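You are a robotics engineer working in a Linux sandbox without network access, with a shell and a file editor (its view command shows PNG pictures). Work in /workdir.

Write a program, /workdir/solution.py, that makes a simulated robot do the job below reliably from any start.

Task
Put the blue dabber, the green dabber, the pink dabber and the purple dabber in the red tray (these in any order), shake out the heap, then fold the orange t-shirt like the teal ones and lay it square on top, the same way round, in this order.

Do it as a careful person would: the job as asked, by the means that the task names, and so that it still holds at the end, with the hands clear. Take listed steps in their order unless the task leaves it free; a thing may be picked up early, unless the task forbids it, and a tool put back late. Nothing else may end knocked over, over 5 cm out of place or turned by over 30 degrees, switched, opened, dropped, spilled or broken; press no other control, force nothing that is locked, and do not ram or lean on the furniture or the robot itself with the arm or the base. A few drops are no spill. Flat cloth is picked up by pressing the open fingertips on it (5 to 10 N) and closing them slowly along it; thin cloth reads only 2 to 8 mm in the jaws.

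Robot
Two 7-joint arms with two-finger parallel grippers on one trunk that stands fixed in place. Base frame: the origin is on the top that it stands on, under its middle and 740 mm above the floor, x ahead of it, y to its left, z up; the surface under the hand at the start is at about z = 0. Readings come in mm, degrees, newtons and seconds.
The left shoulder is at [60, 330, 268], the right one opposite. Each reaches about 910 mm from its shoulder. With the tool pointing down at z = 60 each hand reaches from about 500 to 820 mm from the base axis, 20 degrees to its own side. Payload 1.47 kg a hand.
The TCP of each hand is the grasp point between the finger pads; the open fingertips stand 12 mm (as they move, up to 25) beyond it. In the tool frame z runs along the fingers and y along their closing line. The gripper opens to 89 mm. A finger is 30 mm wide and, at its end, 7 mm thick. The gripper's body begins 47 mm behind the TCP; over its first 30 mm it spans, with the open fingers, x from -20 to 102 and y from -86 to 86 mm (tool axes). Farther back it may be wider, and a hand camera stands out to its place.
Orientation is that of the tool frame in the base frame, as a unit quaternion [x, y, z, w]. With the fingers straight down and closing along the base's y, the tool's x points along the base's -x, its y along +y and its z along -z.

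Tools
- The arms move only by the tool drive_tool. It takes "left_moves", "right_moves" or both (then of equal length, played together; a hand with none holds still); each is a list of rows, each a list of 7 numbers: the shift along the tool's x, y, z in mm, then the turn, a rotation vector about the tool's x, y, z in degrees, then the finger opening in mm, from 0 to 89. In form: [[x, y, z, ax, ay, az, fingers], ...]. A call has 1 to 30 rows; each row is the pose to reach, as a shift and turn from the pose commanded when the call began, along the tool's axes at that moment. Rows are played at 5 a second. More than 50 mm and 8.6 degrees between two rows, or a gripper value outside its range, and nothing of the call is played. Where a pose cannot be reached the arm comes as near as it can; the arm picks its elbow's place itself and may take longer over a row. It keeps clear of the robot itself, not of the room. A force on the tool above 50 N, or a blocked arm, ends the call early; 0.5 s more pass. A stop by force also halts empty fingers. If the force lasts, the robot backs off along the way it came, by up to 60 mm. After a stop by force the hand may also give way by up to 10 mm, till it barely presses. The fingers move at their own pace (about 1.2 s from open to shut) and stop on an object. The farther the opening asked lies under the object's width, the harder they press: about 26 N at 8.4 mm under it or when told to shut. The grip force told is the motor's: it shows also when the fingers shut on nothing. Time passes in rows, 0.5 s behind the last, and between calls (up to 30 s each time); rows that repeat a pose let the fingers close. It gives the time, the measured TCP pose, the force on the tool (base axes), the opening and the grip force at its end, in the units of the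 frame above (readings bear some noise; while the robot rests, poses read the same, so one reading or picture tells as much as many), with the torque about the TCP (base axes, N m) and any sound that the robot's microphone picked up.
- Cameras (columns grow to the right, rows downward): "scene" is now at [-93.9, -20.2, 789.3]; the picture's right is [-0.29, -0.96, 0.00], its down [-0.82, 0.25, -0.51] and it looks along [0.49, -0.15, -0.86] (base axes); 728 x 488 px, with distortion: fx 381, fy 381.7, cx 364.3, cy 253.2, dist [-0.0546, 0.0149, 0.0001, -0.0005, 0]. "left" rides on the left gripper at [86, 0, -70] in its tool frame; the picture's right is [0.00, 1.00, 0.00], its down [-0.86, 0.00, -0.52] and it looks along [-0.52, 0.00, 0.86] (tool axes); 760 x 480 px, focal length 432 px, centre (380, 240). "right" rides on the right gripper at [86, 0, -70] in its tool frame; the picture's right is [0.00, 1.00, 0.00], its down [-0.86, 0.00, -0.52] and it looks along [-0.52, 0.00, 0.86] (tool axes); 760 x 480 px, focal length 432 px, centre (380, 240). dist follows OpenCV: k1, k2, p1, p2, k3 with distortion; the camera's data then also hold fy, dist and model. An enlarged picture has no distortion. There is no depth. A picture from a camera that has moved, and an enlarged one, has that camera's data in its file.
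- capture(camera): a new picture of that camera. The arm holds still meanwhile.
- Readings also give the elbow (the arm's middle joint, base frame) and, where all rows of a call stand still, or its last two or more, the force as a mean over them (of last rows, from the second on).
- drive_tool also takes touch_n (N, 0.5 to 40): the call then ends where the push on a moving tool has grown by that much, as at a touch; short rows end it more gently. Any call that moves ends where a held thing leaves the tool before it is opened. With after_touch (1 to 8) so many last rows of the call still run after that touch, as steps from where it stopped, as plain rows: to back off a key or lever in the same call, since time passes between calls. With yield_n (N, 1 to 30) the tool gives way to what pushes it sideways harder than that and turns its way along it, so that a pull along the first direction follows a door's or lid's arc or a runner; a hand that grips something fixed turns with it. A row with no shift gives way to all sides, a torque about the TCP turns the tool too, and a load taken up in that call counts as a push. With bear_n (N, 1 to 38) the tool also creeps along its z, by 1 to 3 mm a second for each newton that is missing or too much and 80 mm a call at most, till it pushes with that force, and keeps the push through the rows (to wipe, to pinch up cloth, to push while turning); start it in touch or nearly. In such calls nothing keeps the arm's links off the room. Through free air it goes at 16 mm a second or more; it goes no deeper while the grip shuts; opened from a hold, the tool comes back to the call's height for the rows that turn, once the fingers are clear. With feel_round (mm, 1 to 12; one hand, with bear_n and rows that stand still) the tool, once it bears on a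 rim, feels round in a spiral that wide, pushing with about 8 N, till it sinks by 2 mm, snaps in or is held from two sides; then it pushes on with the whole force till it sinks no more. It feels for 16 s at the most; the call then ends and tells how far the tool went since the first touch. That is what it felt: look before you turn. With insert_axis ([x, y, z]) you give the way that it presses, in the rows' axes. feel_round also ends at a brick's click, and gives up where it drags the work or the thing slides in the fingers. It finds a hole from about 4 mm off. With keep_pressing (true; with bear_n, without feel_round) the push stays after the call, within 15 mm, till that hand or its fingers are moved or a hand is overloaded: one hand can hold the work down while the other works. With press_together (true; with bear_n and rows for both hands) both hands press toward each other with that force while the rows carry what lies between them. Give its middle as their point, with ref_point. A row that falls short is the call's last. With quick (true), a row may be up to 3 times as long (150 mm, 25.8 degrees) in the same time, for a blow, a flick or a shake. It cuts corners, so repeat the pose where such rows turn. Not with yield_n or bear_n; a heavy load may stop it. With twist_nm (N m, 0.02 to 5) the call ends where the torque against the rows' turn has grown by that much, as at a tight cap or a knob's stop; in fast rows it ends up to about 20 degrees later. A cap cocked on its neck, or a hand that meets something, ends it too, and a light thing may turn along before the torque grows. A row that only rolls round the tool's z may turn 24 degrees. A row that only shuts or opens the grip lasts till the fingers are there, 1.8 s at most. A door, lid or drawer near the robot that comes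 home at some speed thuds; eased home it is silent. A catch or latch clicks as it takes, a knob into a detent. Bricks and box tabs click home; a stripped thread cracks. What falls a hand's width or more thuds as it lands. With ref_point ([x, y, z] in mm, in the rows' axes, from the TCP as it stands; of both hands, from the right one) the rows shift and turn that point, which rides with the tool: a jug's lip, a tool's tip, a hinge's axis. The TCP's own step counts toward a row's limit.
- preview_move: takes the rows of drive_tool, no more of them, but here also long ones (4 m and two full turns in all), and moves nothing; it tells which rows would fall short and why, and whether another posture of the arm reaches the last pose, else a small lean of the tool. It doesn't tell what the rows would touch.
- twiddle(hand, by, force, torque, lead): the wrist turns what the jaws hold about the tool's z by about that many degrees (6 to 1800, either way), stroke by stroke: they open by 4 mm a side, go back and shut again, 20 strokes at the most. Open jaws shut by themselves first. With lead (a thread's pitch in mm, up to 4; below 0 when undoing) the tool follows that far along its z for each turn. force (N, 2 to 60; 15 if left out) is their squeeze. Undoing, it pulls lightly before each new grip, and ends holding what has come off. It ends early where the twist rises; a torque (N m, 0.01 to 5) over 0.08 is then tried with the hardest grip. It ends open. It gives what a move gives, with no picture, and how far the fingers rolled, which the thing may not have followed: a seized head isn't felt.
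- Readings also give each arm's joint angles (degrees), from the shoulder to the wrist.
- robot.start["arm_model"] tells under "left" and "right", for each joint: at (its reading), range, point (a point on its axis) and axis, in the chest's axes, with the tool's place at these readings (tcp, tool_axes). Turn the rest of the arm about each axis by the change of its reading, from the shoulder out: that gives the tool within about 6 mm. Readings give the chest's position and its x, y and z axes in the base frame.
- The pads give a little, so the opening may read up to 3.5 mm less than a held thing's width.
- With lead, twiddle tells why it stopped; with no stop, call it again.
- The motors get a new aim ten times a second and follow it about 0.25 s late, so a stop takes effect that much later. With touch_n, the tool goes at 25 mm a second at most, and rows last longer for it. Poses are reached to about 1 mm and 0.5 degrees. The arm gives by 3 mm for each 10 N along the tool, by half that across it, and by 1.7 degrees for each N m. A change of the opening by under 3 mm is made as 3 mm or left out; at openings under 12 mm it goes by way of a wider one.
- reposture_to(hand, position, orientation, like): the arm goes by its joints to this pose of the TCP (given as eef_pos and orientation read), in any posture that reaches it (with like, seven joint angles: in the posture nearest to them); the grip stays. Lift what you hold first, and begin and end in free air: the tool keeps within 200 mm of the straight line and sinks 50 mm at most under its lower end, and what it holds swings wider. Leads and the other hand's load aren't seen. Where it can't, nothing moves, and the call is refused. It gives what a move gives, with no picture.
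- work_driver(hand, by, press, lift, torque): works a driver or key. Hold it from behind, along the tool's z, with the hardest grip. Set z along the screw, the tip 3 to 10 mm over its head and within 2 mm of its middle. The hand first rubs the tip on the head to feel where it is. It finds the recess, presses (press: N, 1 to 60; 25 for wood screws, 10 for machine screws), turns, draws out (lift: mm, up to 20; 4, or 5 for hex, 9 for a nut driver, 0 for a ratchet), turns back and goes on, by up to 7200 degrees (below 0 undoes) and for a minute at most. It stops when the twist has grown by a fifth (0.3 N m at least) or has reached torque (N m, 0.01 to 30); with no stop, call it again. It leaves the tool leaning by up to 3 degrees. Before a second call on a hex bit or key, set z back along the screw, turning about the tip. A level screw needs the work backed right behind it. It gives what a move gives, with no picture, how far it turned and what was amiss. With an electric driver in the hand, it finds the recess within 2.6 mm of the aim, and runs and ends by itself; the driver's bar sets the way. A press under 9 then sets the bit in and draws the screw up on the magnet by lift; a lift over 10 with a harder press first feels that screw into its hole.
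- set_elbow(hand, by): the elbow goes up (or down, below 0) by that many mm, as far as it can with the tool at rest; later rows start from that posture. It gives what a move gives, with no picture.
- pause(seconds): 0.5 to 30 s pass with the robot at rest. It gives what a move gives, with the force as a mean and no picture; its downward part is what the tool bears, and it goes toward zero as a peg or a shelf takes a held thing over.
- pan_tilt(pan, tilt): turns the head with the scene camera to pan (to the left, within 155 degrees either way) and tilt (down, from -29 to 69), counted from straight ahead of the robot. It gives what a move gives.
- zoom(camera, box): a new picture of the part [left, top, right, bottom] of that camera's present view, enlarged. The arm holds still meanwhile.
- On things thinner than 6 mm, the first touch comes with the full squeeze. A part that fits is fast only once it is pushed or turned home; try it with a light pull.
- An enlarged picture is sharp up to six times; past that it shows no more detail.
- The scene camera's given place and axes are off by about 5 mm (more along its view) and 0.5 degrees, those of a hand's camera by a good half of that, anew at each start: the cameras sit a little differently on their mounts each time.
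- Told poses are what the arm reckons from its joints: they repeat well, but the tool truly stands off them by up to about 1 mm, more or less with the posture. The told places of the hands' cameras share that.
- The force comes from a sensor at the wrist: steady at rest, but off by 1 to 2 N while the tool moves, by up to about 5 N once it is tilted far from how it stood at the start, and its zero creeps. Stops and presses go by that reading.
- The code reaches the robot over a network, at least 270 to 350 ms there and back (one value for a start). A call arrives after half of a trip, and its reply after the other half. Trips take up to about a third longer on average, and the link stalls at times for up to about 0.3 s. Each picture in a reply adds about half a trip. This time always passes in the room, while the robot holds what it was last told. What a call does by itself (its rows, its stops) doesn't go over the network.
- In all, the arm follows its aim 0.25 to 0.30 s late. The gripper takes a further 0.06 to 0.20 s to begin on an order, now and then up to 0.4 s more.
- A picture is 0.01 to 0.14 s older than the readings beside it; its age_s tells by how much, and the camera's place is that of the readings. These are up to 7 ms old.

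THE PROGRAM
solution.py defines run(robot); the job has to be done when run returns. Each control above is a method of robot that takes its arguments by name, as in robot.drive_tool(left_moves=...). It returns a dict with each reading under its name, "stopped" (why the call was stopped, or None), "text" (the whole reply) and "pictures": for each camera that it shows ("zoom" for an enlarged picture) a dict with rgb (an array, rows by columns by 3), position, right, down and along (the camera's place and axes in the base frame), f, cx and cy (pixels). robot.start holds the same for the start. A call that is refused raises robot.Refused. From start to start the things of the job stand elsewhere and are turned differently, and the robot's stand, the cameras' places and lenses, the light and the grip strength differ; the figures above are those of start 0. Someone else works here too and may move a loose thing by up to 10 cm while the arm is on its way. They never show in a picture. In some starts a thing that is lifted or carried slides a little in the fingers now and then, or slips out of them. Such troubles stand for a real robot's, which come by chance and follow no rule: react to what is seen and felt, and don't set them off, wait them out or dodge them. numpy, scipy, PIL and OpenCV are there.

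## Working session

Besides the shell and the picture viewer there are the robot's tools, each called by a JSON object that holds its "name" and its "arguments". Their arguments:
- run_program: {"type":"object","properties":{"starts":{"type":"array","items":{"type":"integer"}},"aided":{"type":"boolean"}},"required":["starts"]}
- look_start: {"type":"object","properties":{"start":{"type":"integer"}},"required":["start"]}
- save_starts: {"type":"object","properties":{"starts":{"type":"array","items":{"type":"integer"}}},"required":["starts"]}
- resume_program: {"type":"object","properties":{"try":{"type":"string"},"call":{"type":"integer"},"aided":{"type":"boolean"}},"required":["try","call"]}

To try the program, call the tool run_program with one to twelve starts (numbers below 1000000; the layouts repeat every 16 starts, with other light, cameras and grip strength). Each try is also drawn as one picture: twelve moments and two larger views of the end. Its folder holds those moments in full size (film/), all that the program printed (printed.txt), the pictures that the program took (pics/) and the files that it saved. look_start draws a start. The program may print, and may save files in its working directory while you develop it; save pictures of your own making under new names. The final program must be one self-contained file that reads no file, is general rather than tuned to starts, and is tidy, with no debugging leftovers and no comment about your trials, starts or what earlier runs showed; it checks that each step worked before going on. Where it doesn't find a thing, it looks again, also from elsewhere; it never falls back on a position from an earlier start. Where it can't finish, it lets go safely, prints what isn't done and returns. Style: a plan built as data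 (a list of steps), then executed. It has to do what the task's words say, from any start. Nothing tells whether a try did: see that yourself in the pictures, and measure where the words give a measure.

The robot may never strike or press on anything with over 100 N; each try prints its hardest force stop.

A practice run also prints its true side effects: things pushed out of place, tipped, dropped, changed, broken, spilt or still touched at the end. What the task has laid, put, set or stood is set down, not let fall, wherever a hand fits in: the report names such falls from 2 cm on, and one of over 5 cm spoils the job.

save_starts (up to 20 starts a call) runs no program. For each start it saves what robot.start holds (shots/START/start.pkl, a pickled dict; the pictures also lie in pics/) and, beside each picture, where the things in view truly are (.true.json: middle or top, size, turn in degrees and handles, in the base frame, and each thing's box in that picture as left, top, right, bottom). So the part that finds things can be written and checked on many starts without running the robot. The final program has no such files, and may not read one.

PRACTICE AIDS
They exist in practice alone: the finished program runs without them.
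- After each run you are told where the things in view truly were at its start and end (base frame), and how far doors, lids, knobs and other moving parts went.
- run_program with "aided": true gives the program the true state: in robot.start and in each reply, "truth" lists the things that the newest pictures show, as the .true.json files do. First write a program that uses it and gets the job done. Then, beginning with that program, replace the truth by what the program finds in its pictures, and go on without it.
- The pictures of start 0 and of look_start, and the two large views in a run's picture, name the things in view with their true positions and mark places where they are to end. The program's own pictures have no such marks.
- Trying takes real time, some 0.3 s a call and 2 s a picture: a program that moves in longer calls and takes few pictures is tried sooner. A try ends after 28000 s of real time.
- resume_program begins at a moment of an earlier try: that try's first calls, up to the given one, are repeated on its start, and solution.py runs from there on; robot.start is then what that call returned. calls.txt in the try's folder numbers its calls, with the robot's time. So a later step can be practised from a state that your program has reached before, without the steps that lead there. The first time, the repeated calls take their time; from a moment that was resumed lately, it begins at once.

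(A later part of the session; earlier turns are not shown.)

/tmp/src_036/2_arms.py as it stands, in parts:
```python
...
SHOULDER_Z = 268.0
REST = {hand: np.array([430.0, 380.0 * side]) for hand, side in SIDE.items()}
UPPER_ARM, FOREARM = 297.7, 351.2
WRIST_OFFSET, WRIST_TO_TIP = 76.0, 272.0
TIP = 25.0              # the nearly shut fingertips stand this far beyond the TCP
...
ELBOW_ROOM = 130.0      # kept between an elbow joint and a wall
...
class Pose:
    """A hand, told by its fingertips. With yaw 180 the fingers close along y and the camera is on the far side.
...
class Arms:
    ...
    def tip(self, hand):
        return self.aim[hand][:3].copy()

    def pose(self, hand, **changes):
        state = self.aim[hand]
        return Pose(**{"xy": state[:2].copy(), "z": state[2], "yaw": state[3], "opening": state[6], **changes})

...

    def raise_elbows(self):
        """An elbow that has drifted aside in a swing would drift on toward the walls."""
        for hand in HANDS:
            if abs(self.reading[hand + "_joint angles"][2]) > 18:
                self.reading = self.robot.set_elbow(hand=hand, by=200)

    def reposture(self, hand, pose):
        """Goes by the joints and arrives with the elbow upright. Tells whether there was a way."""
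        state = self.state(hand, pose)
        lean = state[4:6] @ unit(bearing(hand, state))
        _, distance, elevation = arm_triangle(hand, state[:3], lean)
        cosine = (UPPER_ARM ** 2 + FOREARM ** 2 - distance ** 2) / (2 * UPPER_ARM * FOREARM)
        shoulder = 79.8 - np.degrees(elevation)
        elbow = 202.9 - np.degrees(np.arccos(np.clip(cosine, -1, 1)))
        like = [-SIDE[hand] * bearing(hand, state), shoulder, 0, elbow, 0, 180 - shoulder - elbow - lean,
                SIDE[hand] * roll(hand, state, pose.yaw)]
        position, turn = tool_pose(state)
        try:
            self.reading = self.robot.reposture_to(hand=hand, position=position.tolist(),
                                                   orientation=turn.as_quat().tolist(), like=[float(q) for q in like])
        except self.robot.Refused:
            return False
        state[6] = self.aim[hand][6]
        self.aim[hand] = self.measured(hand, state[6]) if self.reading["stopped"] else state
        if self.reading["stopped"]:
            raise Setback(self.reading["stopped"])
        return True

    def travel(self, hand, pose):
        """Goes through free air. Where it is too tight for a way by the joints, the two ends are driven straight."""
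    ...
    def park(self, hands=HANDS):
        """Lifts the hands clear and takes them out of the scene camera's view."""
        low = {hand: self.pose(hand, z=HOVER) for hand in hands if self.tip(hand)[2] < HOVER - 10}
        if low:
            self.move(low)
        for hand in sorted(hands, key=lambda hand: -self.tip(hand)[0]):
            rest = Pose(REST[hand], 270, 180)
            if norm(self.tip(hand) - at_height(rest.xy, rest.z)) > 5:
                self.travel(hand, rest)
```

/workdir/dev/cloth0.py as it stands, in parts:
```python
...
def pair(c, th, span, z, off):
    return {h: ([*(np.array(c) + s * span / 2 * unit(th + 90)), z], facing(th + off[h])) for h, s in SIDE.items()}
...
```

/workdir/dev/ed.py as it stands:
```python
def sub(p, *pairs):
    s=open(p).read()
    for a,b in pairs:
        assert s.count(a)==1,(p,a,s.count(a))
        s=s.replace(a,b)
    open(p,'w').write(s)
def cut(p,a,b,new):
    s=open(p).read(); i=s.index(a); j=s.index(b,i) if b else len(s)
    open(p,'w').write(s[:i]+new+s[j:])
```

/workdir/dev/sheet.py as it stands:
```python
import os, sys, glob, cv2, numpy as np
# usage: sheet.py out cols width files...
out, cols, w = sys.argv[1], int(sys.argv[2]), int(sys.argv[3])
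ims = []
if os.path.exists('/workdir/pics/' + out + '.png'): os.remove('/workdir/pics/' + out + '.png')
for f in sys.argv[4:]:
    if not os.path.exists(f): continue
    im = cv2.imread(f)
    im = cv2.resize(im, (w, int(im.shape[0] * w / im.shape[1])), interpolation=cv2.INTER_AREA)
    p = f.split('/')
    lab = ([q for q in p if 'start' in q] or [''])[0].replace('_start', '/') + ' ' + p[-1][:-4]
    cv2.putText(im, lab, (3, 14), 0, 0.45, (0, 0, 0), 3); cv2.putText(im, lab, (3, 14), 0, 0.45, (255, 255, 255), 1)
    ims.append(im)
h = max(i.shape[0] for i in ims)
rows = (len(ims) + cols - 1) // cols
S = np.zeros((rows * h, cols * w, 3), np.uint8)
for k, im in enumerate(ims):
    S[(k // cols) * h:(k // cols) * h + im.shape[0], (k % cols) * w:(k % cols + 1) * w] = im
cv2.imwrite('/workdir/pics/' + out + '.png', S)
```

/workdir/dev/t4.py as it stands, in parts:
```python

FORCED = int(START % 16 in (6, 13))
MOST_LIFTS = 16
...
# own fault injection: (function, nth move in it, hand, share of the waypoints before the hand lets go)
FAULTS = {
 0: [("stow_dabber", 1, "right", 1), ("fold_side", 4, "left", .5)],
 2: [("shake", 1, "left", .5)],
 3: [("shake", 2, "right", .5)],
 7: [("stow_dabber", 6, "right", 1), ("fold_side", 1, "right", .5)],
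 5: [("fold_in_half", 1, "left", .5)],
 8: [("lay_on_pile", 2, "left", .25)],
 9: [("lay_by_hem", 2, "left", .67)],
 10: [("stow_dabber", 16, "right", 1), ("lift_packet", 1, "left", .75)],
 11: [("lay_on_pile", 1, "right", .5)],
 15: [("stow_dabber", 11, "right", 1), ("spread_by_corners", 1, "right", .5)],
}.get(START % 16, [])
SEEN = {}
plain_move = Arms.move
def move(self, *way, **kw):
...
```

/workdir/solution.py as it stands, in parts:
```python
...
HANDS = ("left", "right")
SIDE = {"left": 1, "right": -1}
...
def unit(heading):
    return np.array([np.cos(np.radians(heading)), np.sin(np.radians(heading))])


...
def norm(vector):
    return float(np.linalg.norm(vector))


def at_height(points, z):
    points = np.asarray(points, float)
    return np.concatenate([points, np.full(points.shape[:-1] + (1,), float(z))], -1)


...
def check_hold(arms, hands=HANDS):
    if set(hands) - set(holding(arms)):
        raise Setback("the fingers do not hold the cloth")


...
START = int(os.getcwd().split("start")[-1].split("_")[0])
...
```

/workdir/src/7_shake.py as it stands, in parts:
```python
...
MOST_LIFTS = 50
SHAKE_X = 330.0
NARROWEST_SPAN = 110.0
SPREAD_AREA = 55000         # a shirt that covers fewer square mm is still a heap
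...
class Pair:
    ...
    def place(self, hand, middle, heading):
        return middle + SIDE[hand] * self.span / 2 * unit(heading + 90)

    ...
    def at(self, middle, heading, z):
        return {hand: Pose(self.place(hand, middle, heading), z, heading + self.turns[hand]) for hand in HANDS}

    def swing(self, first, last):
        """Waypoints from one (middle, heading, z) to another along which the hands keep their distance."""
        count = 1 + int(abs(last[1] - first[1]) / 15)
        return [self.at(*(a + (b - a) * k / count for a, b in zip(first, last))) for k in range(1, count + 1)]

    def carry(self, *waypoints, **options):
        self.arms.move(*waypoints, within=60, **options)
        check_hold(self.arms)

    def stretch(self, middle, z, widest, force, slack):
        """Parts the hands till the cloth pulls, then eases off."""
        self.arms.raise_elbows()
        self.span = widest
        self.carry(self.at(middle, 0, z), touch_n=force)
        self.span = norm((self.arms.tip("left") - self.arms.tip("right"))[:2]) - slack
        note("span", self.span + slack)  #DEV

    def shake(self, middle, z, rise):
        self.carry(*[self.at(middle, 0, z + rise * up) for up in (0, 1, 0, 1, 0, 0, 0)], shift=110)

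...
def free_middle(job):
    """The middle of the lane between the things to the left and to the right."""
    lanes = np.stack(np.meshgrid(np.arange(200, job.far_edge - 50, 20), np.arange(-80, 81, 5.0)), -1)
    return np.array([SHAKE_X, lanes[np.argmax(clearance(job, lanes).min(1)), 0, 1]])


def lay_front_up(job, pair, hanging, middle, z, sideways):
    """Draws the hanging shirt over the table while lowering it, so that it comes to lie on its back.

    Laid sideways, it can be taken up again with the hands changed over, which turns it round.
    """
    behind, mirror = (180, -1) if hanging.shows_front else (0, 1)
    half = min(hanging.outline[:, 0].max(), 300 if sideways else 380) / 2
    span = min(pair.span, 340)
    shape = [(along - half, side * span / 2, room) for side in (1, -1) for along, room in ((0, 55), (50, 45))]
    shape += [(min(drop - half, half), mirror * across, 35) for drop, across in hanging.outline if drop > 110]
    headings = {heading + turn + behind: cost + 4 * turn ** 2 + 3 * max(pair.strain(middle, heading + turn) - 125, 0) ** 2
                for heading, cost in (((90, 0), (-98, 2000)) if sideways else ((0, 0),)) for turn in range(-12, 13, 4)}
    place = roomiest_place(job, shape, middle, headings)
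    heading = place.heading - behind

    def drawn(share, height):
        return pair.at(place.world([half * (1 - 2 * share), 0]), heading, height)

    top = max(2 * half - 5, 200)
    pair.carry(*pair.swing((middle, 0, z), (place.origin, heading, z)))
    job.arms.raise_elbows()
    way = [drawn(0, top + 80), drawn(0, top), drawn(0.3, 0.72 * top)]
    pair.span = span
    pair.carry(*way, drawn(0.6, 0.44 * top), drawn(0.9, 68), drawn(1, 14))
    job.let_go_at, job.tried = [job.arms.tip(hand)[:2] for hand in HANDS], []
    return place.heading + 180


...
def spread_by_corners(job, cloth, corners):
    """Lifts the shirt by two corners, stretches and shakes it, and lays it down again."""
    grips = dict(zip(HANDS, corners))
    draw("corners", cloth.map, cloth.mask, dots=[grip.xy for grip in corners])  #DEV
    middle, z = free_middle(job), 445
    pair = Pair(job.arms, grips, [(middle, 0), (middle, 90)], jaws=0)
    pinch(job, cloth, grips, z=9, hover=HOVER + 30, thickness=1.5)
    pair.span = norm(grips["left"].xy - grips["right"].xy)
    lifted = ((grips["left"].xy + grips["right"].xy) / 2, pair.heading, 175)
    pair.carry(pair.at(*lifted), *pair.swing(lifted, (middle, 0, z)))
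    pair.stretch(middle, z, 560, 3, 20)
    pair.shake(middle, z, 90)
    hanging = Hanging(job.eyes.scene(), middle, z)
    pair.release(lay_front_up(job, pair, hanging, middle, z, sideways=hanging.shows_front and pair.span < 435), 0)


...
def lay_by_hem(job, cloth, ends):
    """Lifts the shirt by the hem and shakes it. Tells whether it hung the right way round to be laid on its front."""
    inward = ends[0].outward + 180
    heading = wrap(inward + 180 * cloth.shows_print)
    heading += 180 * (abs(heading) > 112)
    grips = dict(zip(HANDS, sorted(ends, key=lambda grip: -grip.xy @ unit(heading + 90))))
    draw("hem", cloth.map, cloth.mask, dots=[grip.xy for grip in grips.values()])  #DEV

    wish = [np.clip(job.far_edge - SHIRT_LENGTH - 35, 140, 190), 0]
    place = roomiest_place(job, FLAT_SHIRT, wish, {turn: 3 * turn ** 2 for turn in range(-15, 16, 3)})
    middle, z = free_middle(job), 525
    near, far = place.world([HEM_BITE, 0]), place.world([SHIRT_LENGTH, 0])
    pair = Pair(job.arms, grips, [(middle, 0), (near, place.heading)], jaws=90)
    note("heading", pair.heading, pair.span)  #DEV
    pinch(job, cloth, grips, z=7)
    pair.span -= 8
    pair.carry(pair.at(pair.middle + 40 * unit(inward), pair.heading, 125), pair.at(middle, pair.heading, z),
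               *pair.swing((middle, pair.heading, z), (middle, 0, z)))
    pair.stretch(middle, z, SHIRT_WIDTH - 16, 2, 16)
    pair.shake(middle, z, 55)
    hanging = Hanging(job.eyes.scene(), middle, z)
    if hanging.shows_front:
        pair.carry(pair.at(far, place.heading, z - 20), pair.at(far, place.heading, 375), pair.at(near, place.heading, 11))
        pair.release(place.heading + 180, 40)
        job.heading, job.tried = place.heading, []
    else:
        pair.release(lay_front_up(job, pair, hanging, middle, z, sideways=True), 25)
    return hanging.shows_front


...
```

```bash
cd /workdir; for r in 153 159; do grep -m1 -B7 -A7 REFUSED runs/037_start$r/log.txt | cut -c1-260; echo; done; grep -m1 -B9 -A6 "was blocked" runs/037_start150/log.txt | cut -c1-300; for d in runs/037*; do echo ${d##*t} $(grep "^    lift" $d/log.txt | awk '{print ($3=="hem"?"h":($3=="None"?"c":"S"))}' | tr -d '\n'); done
```

```text
    print 0 [[384.0, -174.0], [436.0, -46.0], [408.0, 60.0], [374.0, 112.0], [302.0, 164.0], [14.0, 152.0], [0.0, -12.0], [12.0, -162.0], [340.0, -196.0]]
    place (np.float64(814.9792764549343), Frame(origin=array([330., -40.]), heading=82))
#331 drive carry t=632/2655 |l [187,-20,548] w2.8 F[1,0,0] e[69,299] j5,62 |r [467,-60,546] w2.5 F[0,0,0] e[136,-284] j10,-138 
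#332 drive carry t=636/2679 |l [169,-167,36] w2.8 F[1,0,0] e[109,168] j7,73 |r [449,-208,36] w2.5 F[0,0,0] e[157,-300] j1,-154 
#333 drive release t=638/2686 |l [168,-170,35] w21.7 F[0,0,0] e[110,166] j7,73 |r [448,-212,36] w21.7 F[0,0,0] e[157,-301] j0,-155 
#334 drive release t=640/2695 |l [164,-200,96] w21.7 F[0,0,0] e[100,174] j6,73 |r [445,-241,97] w21.7 F[0,0,0] e[104,-320] j-1,-159 
#335 drive park t=642/2696 |l [163,-199,141] w21.7 F[0,0,0] e[96,192] j6,73 |r [444,-240,142] w21.7 F[0,0,0] e[76,-327] j-0,-159 
#336 reposture_to REFUSED it found no way there; nothing moved
#337 drive park t=643/2697 |r [441,-275,143] w21.7 F[0,0,0] e[66,-332] j-3,-163 
#338 reposture_to REFUSED it found no way there; nothing moved
#339 drive park t=644/2698 |r [437,-310,142] w21.7 F[0,0,0] e[59,-336] j-6,-168 
#340 reposture_to REFUSED it found no way there; nothing moved
#341 drive park t=646/2700 |r [433,-345,142] w21.7 F[0,0,0] e[54,-339] j-9,-172 
#342 reposture_to REFUSED it found no way there; nothing moved
    SETBACK the right arm finds no way

    place (np.float64(898.5235571965868), Frame(origin=array([330., -50.]), heading=82))
#205 drive carry t=371/1276 |l [190,-30,547] w2.8 F[0,0,-1] e[72,288] j23,62 |r [468,-71,544] w2.8 F[0,-1,0] e[133,-281] j-6,-140 
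#206 set_e raise_elbows t=373/1282 |l [190,-30,547] w2.8 F[0,0,-1] e[72,288] j23,62 left hand out of reach, approached as far as the arm can: row 1
#207 drive carry t=377/1314 |l [169,-178,36] w2.8 F[0,0,0] e[145,169] j23,82 |r [449,-220,34] w2.8 F[0,0,0] e[154,-291] j-13,-160 
#208 drive release t=379/1323 |l [168,-182,35] w21.6 F[-1,0,-1] e[145,167] j23,82 |r [449,-223,34] w22.0 F[0,0,0] e[154,-292] j-13,-160 
#209 drive release t=382/1337 |l [164,-211,96] w21.6 F[0,0,-1] e[136,173] j25,81 |r [445,-252,94] w22.0 F[0,0,0] e[104,-323] j-15,-160 
#210 drive park t=383/1338 |l [165,-211,141] w21.6 F[-1,0,-1] e[128,188] j26,79 |r [445,-252,140] w22.0 F[0,0,0] e[76,-337] j-14,-158 
#211 reposture_to REFUSED it found no way there; nothing moved
#212 drive park t=384/1340 |r [441,-287,140] w22.0 F[0,0,0] e[68,-347] j-22,-162 
#213 reposture_to REFUSED it found no way there; nothing moved
#214 drive park t=386/1341 |r [437,-321,140] w22.0 F[0,0,0] e[60,-354] j-24,-166 
#215 reposture_to REFUSED it found no way there; nothing moved
#216 drive park t=388/1344 |r [434,-356,141] w22.0 F[0,0,0] e[55,-358] j-27,-170 
#217 reposture_to REFUSED it found no way there; nothing moved
    SETBACK the right arm finds no way

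#226 drive pinch t=434/1525 |l [463,137,35] w43.5 F[-1,0,1] e[178,278] j3,-26 |r [134,-111,34] w44.4 F[1,0,1] e[38,-383] j2,123 
#227 drive pinch t=436/1542 |l [449,125,27] w3.9 F[0,1,4] e[177,274] j4,-24 |r [148,-99,28] w3.9 F[-1,-2,7] e[48,-355] j2,121 
#228 drive carry t=440/1584 |l [328,180,468] w3.3 F[-1,0,1] e[-23,343] j9,24 |r [331,-190,468] w3.6 F[1,0,0] e[52,-449] j-28,46 
#229 set_e raise_elbows t=442/1594 |r [331,-190,467] w3.6 F[0,0,0] e[31,-430] j-22,41 right hand out of reach, approached as far as the arm can: row 1
#230 drive carry t=444/1618 |l [329,215,468] w3.6 F[-1,-3,1] e[-33,348] j6,19 |r [331,-227,467] w3.9 F[0,3,0] e[19,-445] j-23,38  touch
    span 441.50439135918765
#231 drive carry t=447/1642 |l [330,206,470] w3.3 F[-1,-1,1] e[-30,345] j7,21 |r [330,-215,470] w3.6 F[0,1,0] e[21,-437] j-22,38 
    print 1123 [[324.0, -178.0], [280.0, 136.0], [26.0, 218.0], [0.0, 202.0], [0.0, -200.0], [86.0, -248.0], [240.0, -218.0]]
    place (np.float64(3390.8490990030446), Frame(origin=array([330., -5.]), heading=258))
#233 drive carry t=451/1681 |l [133,61,469] w2.7 F[0,0,0] e[-131,276] j35,104 |r [527,-70,470] w3.6 F[-1,2,0] e[166,-229] j-46,-52 the left upper arm leant on something, up to 38 N / stopped in row 12 (left hand): the arm was blocked (upper arm on something outside); the commanded pose is now the me
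    SETBACK stopped in row 12 (left hand): the arm was blocked (upper arm on something outside); the commanded pose is now the measured one
#234 drive set_down t=452/1692 |l [135,61,469] w2.7 F[0,0,1] e[-132,277] j34,104 |r [527,-72,470] w3.6 F[0,0,0] e[162,-232] j-46,-52 the left upper arm leant on something, up to 28 N
#235 drive set_down t=459/1740 |l [182,199,49] w2.7 F[0,-1,1] e[-60,367] j26,33 |r [183,-210,49] w3.6 F[0,0,0] e[23,-451] j-25,57 the left upper arm leant on something, up to 32 N
#236 drive open_hands t=461/1756 |l [182,199,49] w30.0 F[0,0,1] e[-61,368] j26,33 |r [183,-210,49] w29.7 F[1,0,0] e[22,-452] j-25,57 
#237 drive park t=463/1763 |l [186,196,143] w30.0 F[-1,0,1] e[-67,360] j24,34 |r [187,-206,142] w29.7 F[0,1,0] e[32,-458] j-24,56 
#238 repos reposture t=466/1766 |l [430,378,294] w30.0 F[0,0,1] e[6,324] j-0,-7 
144 chcch
146 cchSh
147 chcccSh
149 chcScShSh
150 chccchhh
151 chccScchh
152 chcSccccccchh
153 chchSccccSh
154 chcccccch
155 chcccSh
157 chShcccchScSh
159 cccch
```

```bash
cd /workdir; grep -A32 -m1 "FAULT stow" runs/037_start154/log.txt | grep -v "^    tray\|park\|open_hands" | cut -c1-150; grep -E "^    dabber pink" runs/037_start151/log.txt | cut -c1-120; python3 dev/sheet.py a 8 230 $(ls runs/037_start151/d{05..13}_*.png) $(ls runs/037_start152/d{10..20}_*.png)  $(ls runs/037_start157/d{03..22}_*.png)
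```

```text
    FAULT stow_dabber right
#69 drive stow_dabber t=109/122 |r [273,-278,130] w34.3 F[0,0,0] e[-95,-346] j6,-4 
#70 drive stow_dabber t=112/123 |r [273,-278,130] w7.0 F[0,0,0] e[-95,-346] j6,-4 
    SETBACK the purple dabber slipped out of the fingers
#74 repos reposture t=118/129 |r [430,-380,295] w30.0 F[0,0,0] e[6,-324] j-1,-8 
    STEP put the purple dabber in the red tray
    dabber purple [(np.float64(0.79), Dabber(xy=array([ 273.7, -283.7]), lying=None))]
#77 repos reposture t=121/134 |r [280,-282,135] w30.0 F[1,0,0] e[-43,-351] j0,-0 
    dabber purple [(np.float64(0.95), Dabber(xy=array([ 272.8, -279.7]), lying=None))]
#79 drive pick_dabber t=123/137 |r [279,-279,135] w46.0 F[1,0,0] e[-43,-352] j1,-1 
#80 drive pick_dabber t=124/138 |r [279,-279,86] w46.0 F[1,0,0] e[-5,-343] j1,-0 
#81 drive pick_dabber t=126/139 |r [279,-279,58] w46.0 F[1,0,0] e[23,-337] j1,-0 
#82 drive pick_dabber t=128/141 |r [279,-279,58] w21.8 F[1,0,0] e[23,-337] j1,-0 
#83 drive stow_dabber t=130/143 |r [277,-278,129] w21.8 F[1,0,0] e[-41,-351] j1,-1 
#85 drive stow_dabber t=132/146 |r [277,-278,77] w21.8 F[1,0,0] e[0,-342] j1,-1 
#86 drive stow_dabber t=134/149 |r [277,-278,58] w21.8 F[1,0,1] e[19,-337] j2,-0  touch
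#87 drive stow_dabber t=136/151 |r [276,-278,58] w39.8 F[1,0,0] e[20,-337] j1,-1 
#88 drive stow_dabber t=138/153 |r [276,-278,144] w39.8 F[1,0,0] e[-51,-353] j1,-1 
    STEP see that all dabbers are in the tray
#89 repos reposture t=140/155 |r [430,-379,295] w39.8 F[1,0,0] e[8,-324] j-0,-8 
    dabber blue [(np.float64(0.13), Dabber(xy=array([ 221.5, -349.7]), lying=None))]
    dabber blue [(np.float64(0.08), Dabber(xy=array([ 216.1, -344.6]), lying=None))]
#94 repos reposture t=144/161 |r [476,-330,305] w39.8 F[0,0,0] e[8,-330] j0,0 
    dabber blue [(np.float64(0.78), Dabber(xy=array([ 211.4, -349.7]), lying=None))]
    dabber green [(np.float64(0.71), Dabber(xy=array([ 213.3, -283.2]), lying=None))]
    dabber pink [(np.float64(0.84), Dabber(xy=array([ 267.6, -350.8]), lying=None))]
    dabber pink [(np.float64(0.25), Dabber(xy=array([ 257.4, -272.6]), lying=None))]
    dabber pink [(np.float64(0.9), Dabber(xy=array([ 470.5, -337.4]), lying=None))]
    dabber pink [(np.float64(0.93), Dabber(xy=array([ 470.4, -338.7]), lying=None))]
    dabber pink [(np.float64(0.66), Dabber(xy=array([ 247.8, -209.5]), lying=None))]
    dabber pink [(np.float64(0.26), Dabber(xy=array([ 295.4, -233.9]), lying=None))]
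    dabber pink [(np.float64(0.16), Dabber(xy=array([ 201.3, -263.4]), lying=None))]
    dabber pink [(np.float64(0.12), Dabber(xy=array([ 308.2, -234.6]), lying=None))]
    dabber pink [(np.float64(0.6), Dabber(xy=array([ 244.4, -194.8]), lying=None))]
    dabber pink [(np.float64(0.25), Dabber(xy=array([ 290.9, -230.8]), lying=None))]
    dabber pink [(np.float64(0.16), Dabber(xy=array([ 194.8, -262.4]), lying=None))]
    dabber pink [(np.float64(0.12), Dabber(xy=array([ 300.6, -232. ]), lying=None))]
```

View /workdir/pics/a.png

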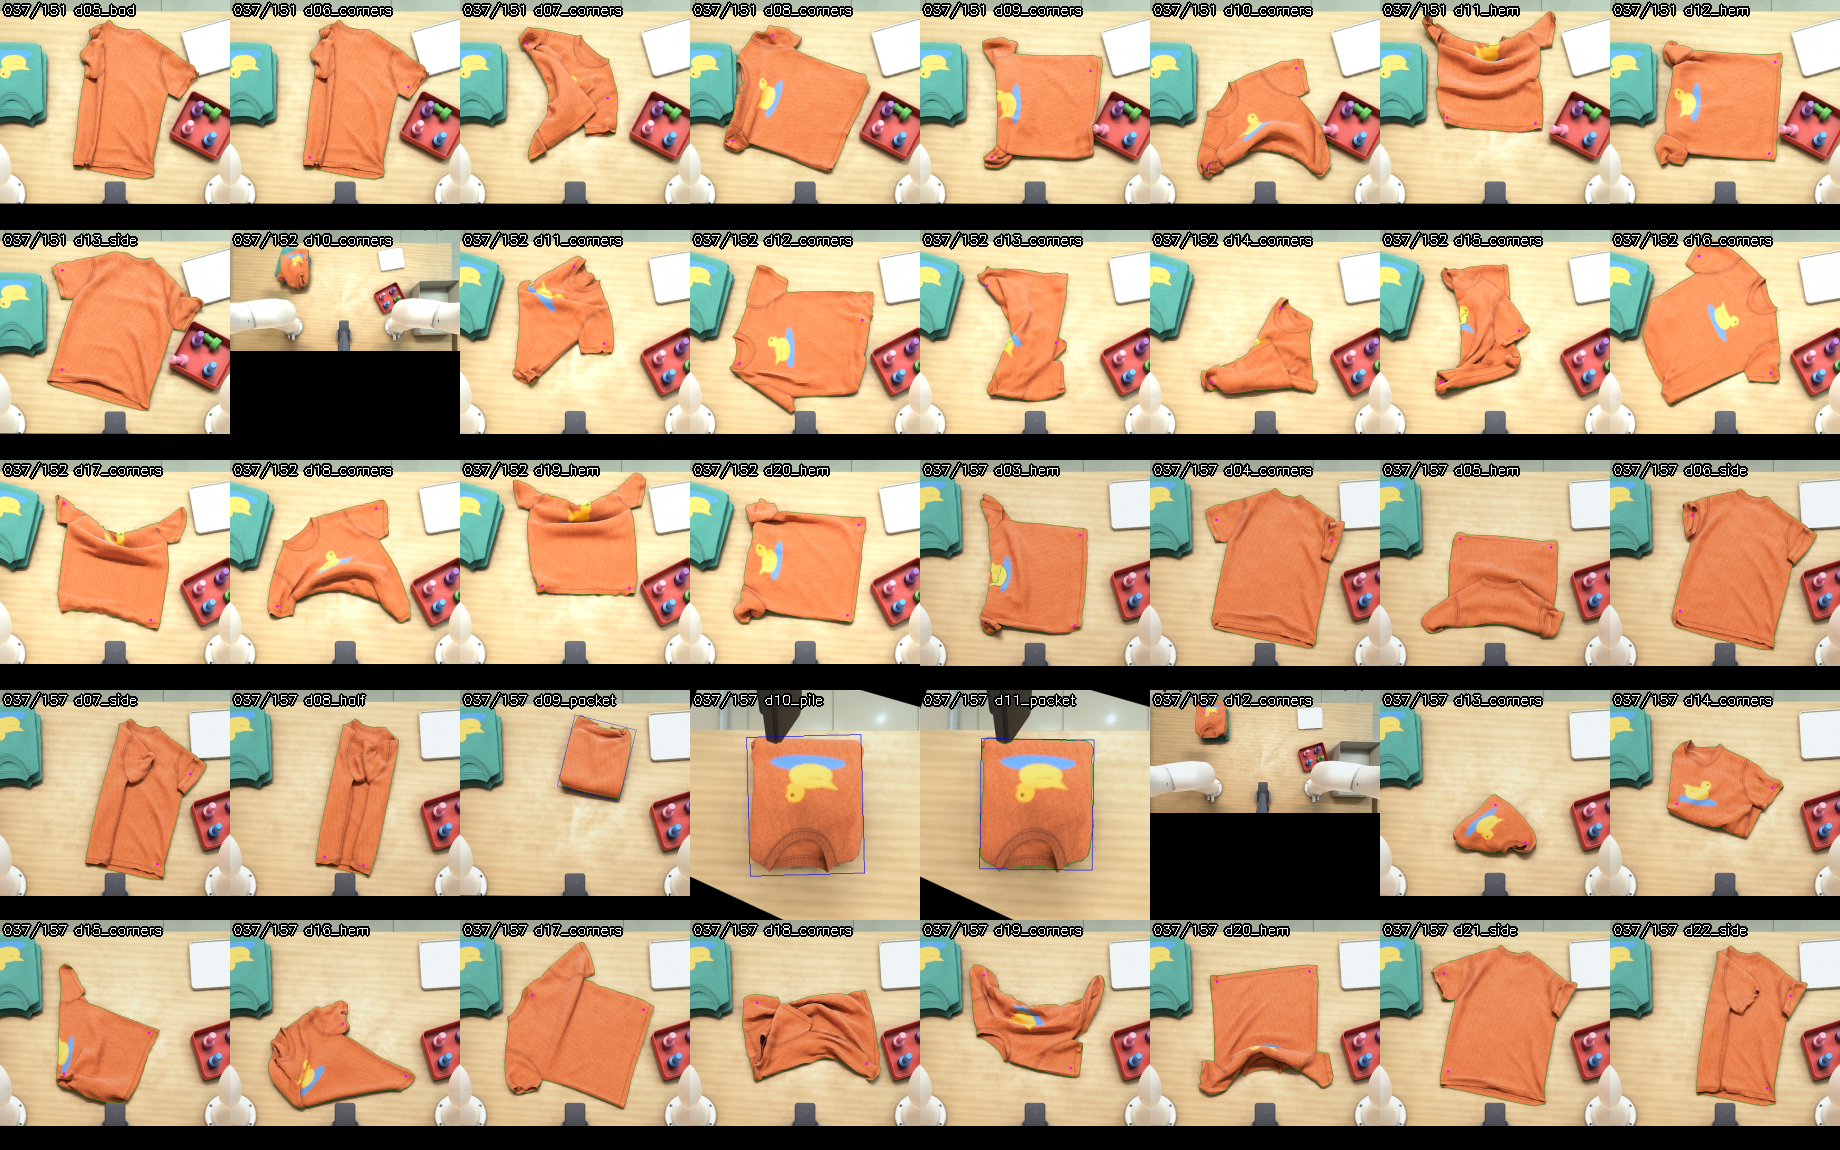

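```bash
cd /workdir; cat > /tmp/e3.py <<'EOF'
exec(open('/workdir/dev/ed.py').read())
A, K = '/workdir/src/2_arms.py', '/workdir/src/7_shake.py'
cut(A, "    def raise_elbows", "    def reposture", '''    def raise_elbows(self):
        """An elbow that has drifted aside in a swing would drift on toward the walls."""
        for hand in HANDS:
            drift, (x, y, _) = abs(self.reading[hand + "_joint angles"][2]), self.reading[hand + "_elbow"]
            if drift > 6 and min(x - self.back_wall, self.side_wall - y) < ELBOW_ROOM + 40:
                self.reposture(hand, self.pose(hand))
            elif drift > 18:
                self.reading = self.robot.set_elbow(hand=hand, by=200)

''')
cut(A, "        for hand in sorted(hands, key=lambda hand: -self.tip(hand)[0]):", None, '''        rest = {hand: Pose(REST[hand], REST_Z, 180) for hand in sorted(hands, key=lambda hand: -self.tip(hand)[0])
                if norm(self.tip(hand) - at_height(REST[hand], REST_Z)) > 5}
        hemmed_in = [hand for hand in rest if not self.reposture(hand, rest[hand])]
        for hand in reversed(hemmed_in):
            try:
                self.travel(hand, rest[hand])
            except Setback:
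                self.move({hand: replace(rest[hand], opening=self.aim[hand][6])})
''')
sub(A, ("REST = {hand: np.array([430.0, 380.0 * side]) for hand, side in SIDE.items()}\n",
        "REST = {hand: np.array([430.0, 380.0 * side]) for hand, side in SIDE.items()}\nREST_Z = 270.0\n"))
cut(K, "    def swing", "    def stretch", '''    def carry(self, *waypoints, **options):
        self.arms.move(*waypoints, within=60, **options)
        check_hold(self.arms)

    def swing(self, first, last, before=()):
        """Goes through the waypoints before, then from one (middle, heading, z) to another, keeping the span."""
        count = 1 + int(abs(last[1] - first[1]) / 15)
        way = [self.at(*(a + (b - a) * k / count for a, b in zip(first, last))) for k in range(1, count + 1)]
        for part in np.array_split(way, (count + 2) // 3):
            self.carry(*before, *part)
            self.arms.raise_elbows()
            before = ()

''')
sub(K, ('''        self.arms.raise_elbows()
        self.span = widest
''', '''        self.span = widest
'''), ('''    pair.carry(*pair.swing((middle, 0, z), (place.origin, heading, z)))
    job.arms.raise_elbows()
''', '''    if sideways:
        pair.span = min(pair.span, 385)
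    pair.swing((middle, 0, z), (place.origin, heading, z))
'''), ("    pair.carry(pair.at(*lifted), *pair.swing(lifted, (middle, 0, z)))\n", "    pair.swing(lifted, (middle, 0, z), [pair.at(*lifted)])\n"),
('''    pair.carry(pair.at(pair.middle + 40 * unit(inward), pair.heading, 125), pair.at(middle, pair.heading, z),
               *pair.swing((middle, pair.heading, z), (middle, 0, z)))
''', '''    lifted = (middle, pair.heading, z)
    pair.swing(lifted, (middle, 0, z), [pair.at(pair.middle + 40 * unit(inward), pair.heading, 125), pair.at(*lifted)])
'''), ("SHAKE_X = 330.0\n", ""),
("    return np.array([SHAKE_X, lanes[", "    return np.array([max(330, job.far_edge - 290), lanes["))
sub('/workdir/dev/t4.py', ("START % 16 in (6, 13)", "START % 16 in (6, 14)"))
cut('/workdir/dev/t4.py', "FAULTS = {", "SEEN = {}", '''FAULTS = {
 1: [("fold_side", 4, "left", .5)],
 4: [("shake", 1, "right", .5)],
 3: [("shake", 2, "left", .5)],
 7: [("fold_side", 1, "left", .5)],
 13: [("fold_in_half", 1, "right", .5)],
 12: [("lay_on_pile", 2, "right", .25)],
 9: [("lay_by_hem", 1, "left", .67)],
 5: [("lift_packet", 1, "right", .75)],
 11: [("lay_front_up", 1, "right", .5)],
 15: [("swing", 1, "right", .5)],
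}.get(START % 16, [])
''')
EOF
python3 /tmp/e3.py; ./build.sh dev/t4.py; python3 dev/undef.py solution.py; printf "10 406 333 97\n11 490 364 84\n13 466 313 91\n15 439 258 75\n" > dev/piles.txt; python3 dev/judge.py 037
```

```text
undefined set()
unused {'__getattr__', 'run', '_'}
twice []
144     size [216 206] turn -1.2 edges near/right/far/left [ 0 11 -8 12] out 8 collar 16
146     size [217 205] turn 1.5 edges near/right/far/left [ 4  9 -5  8] out 6 collar -2
147     size [222 190] turn 1.2 edges near/right/far/left [-6 -1  4  5] out 2 collar 4
149     size [220 193] turn -2.5 edges near/right/far/left [ 2  4 -6  4] out 2 collar 6
150     size [223 198] turn -1.2 edges near/right/far/left [ 10   3 -11   9] out 3 collar -2
151     size [221 196] turn -0.8 edges near/right/far/left [ 3  1 -4  8] out 3 collar 8
152     size [222 192] turn 1.5 edges near/right/far/left [ 5 -3 -6  9] out 2 collar 14
153 the orange t-shirt is not in view
154     size [221 187] turn 2.5 edges near/right/far/left [ 6  5 -5 -4] out 5 collar 16
155     size [227 194] turn 1.5 edges near/right/far/left [ 16   2 -12   6] out 1 collar 16
157     size [215 187] turn -2.5 edges near/right/far/left [ 0  5 -4  0] out 5 collar 16
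159 the orange t-shirt is not in view
```

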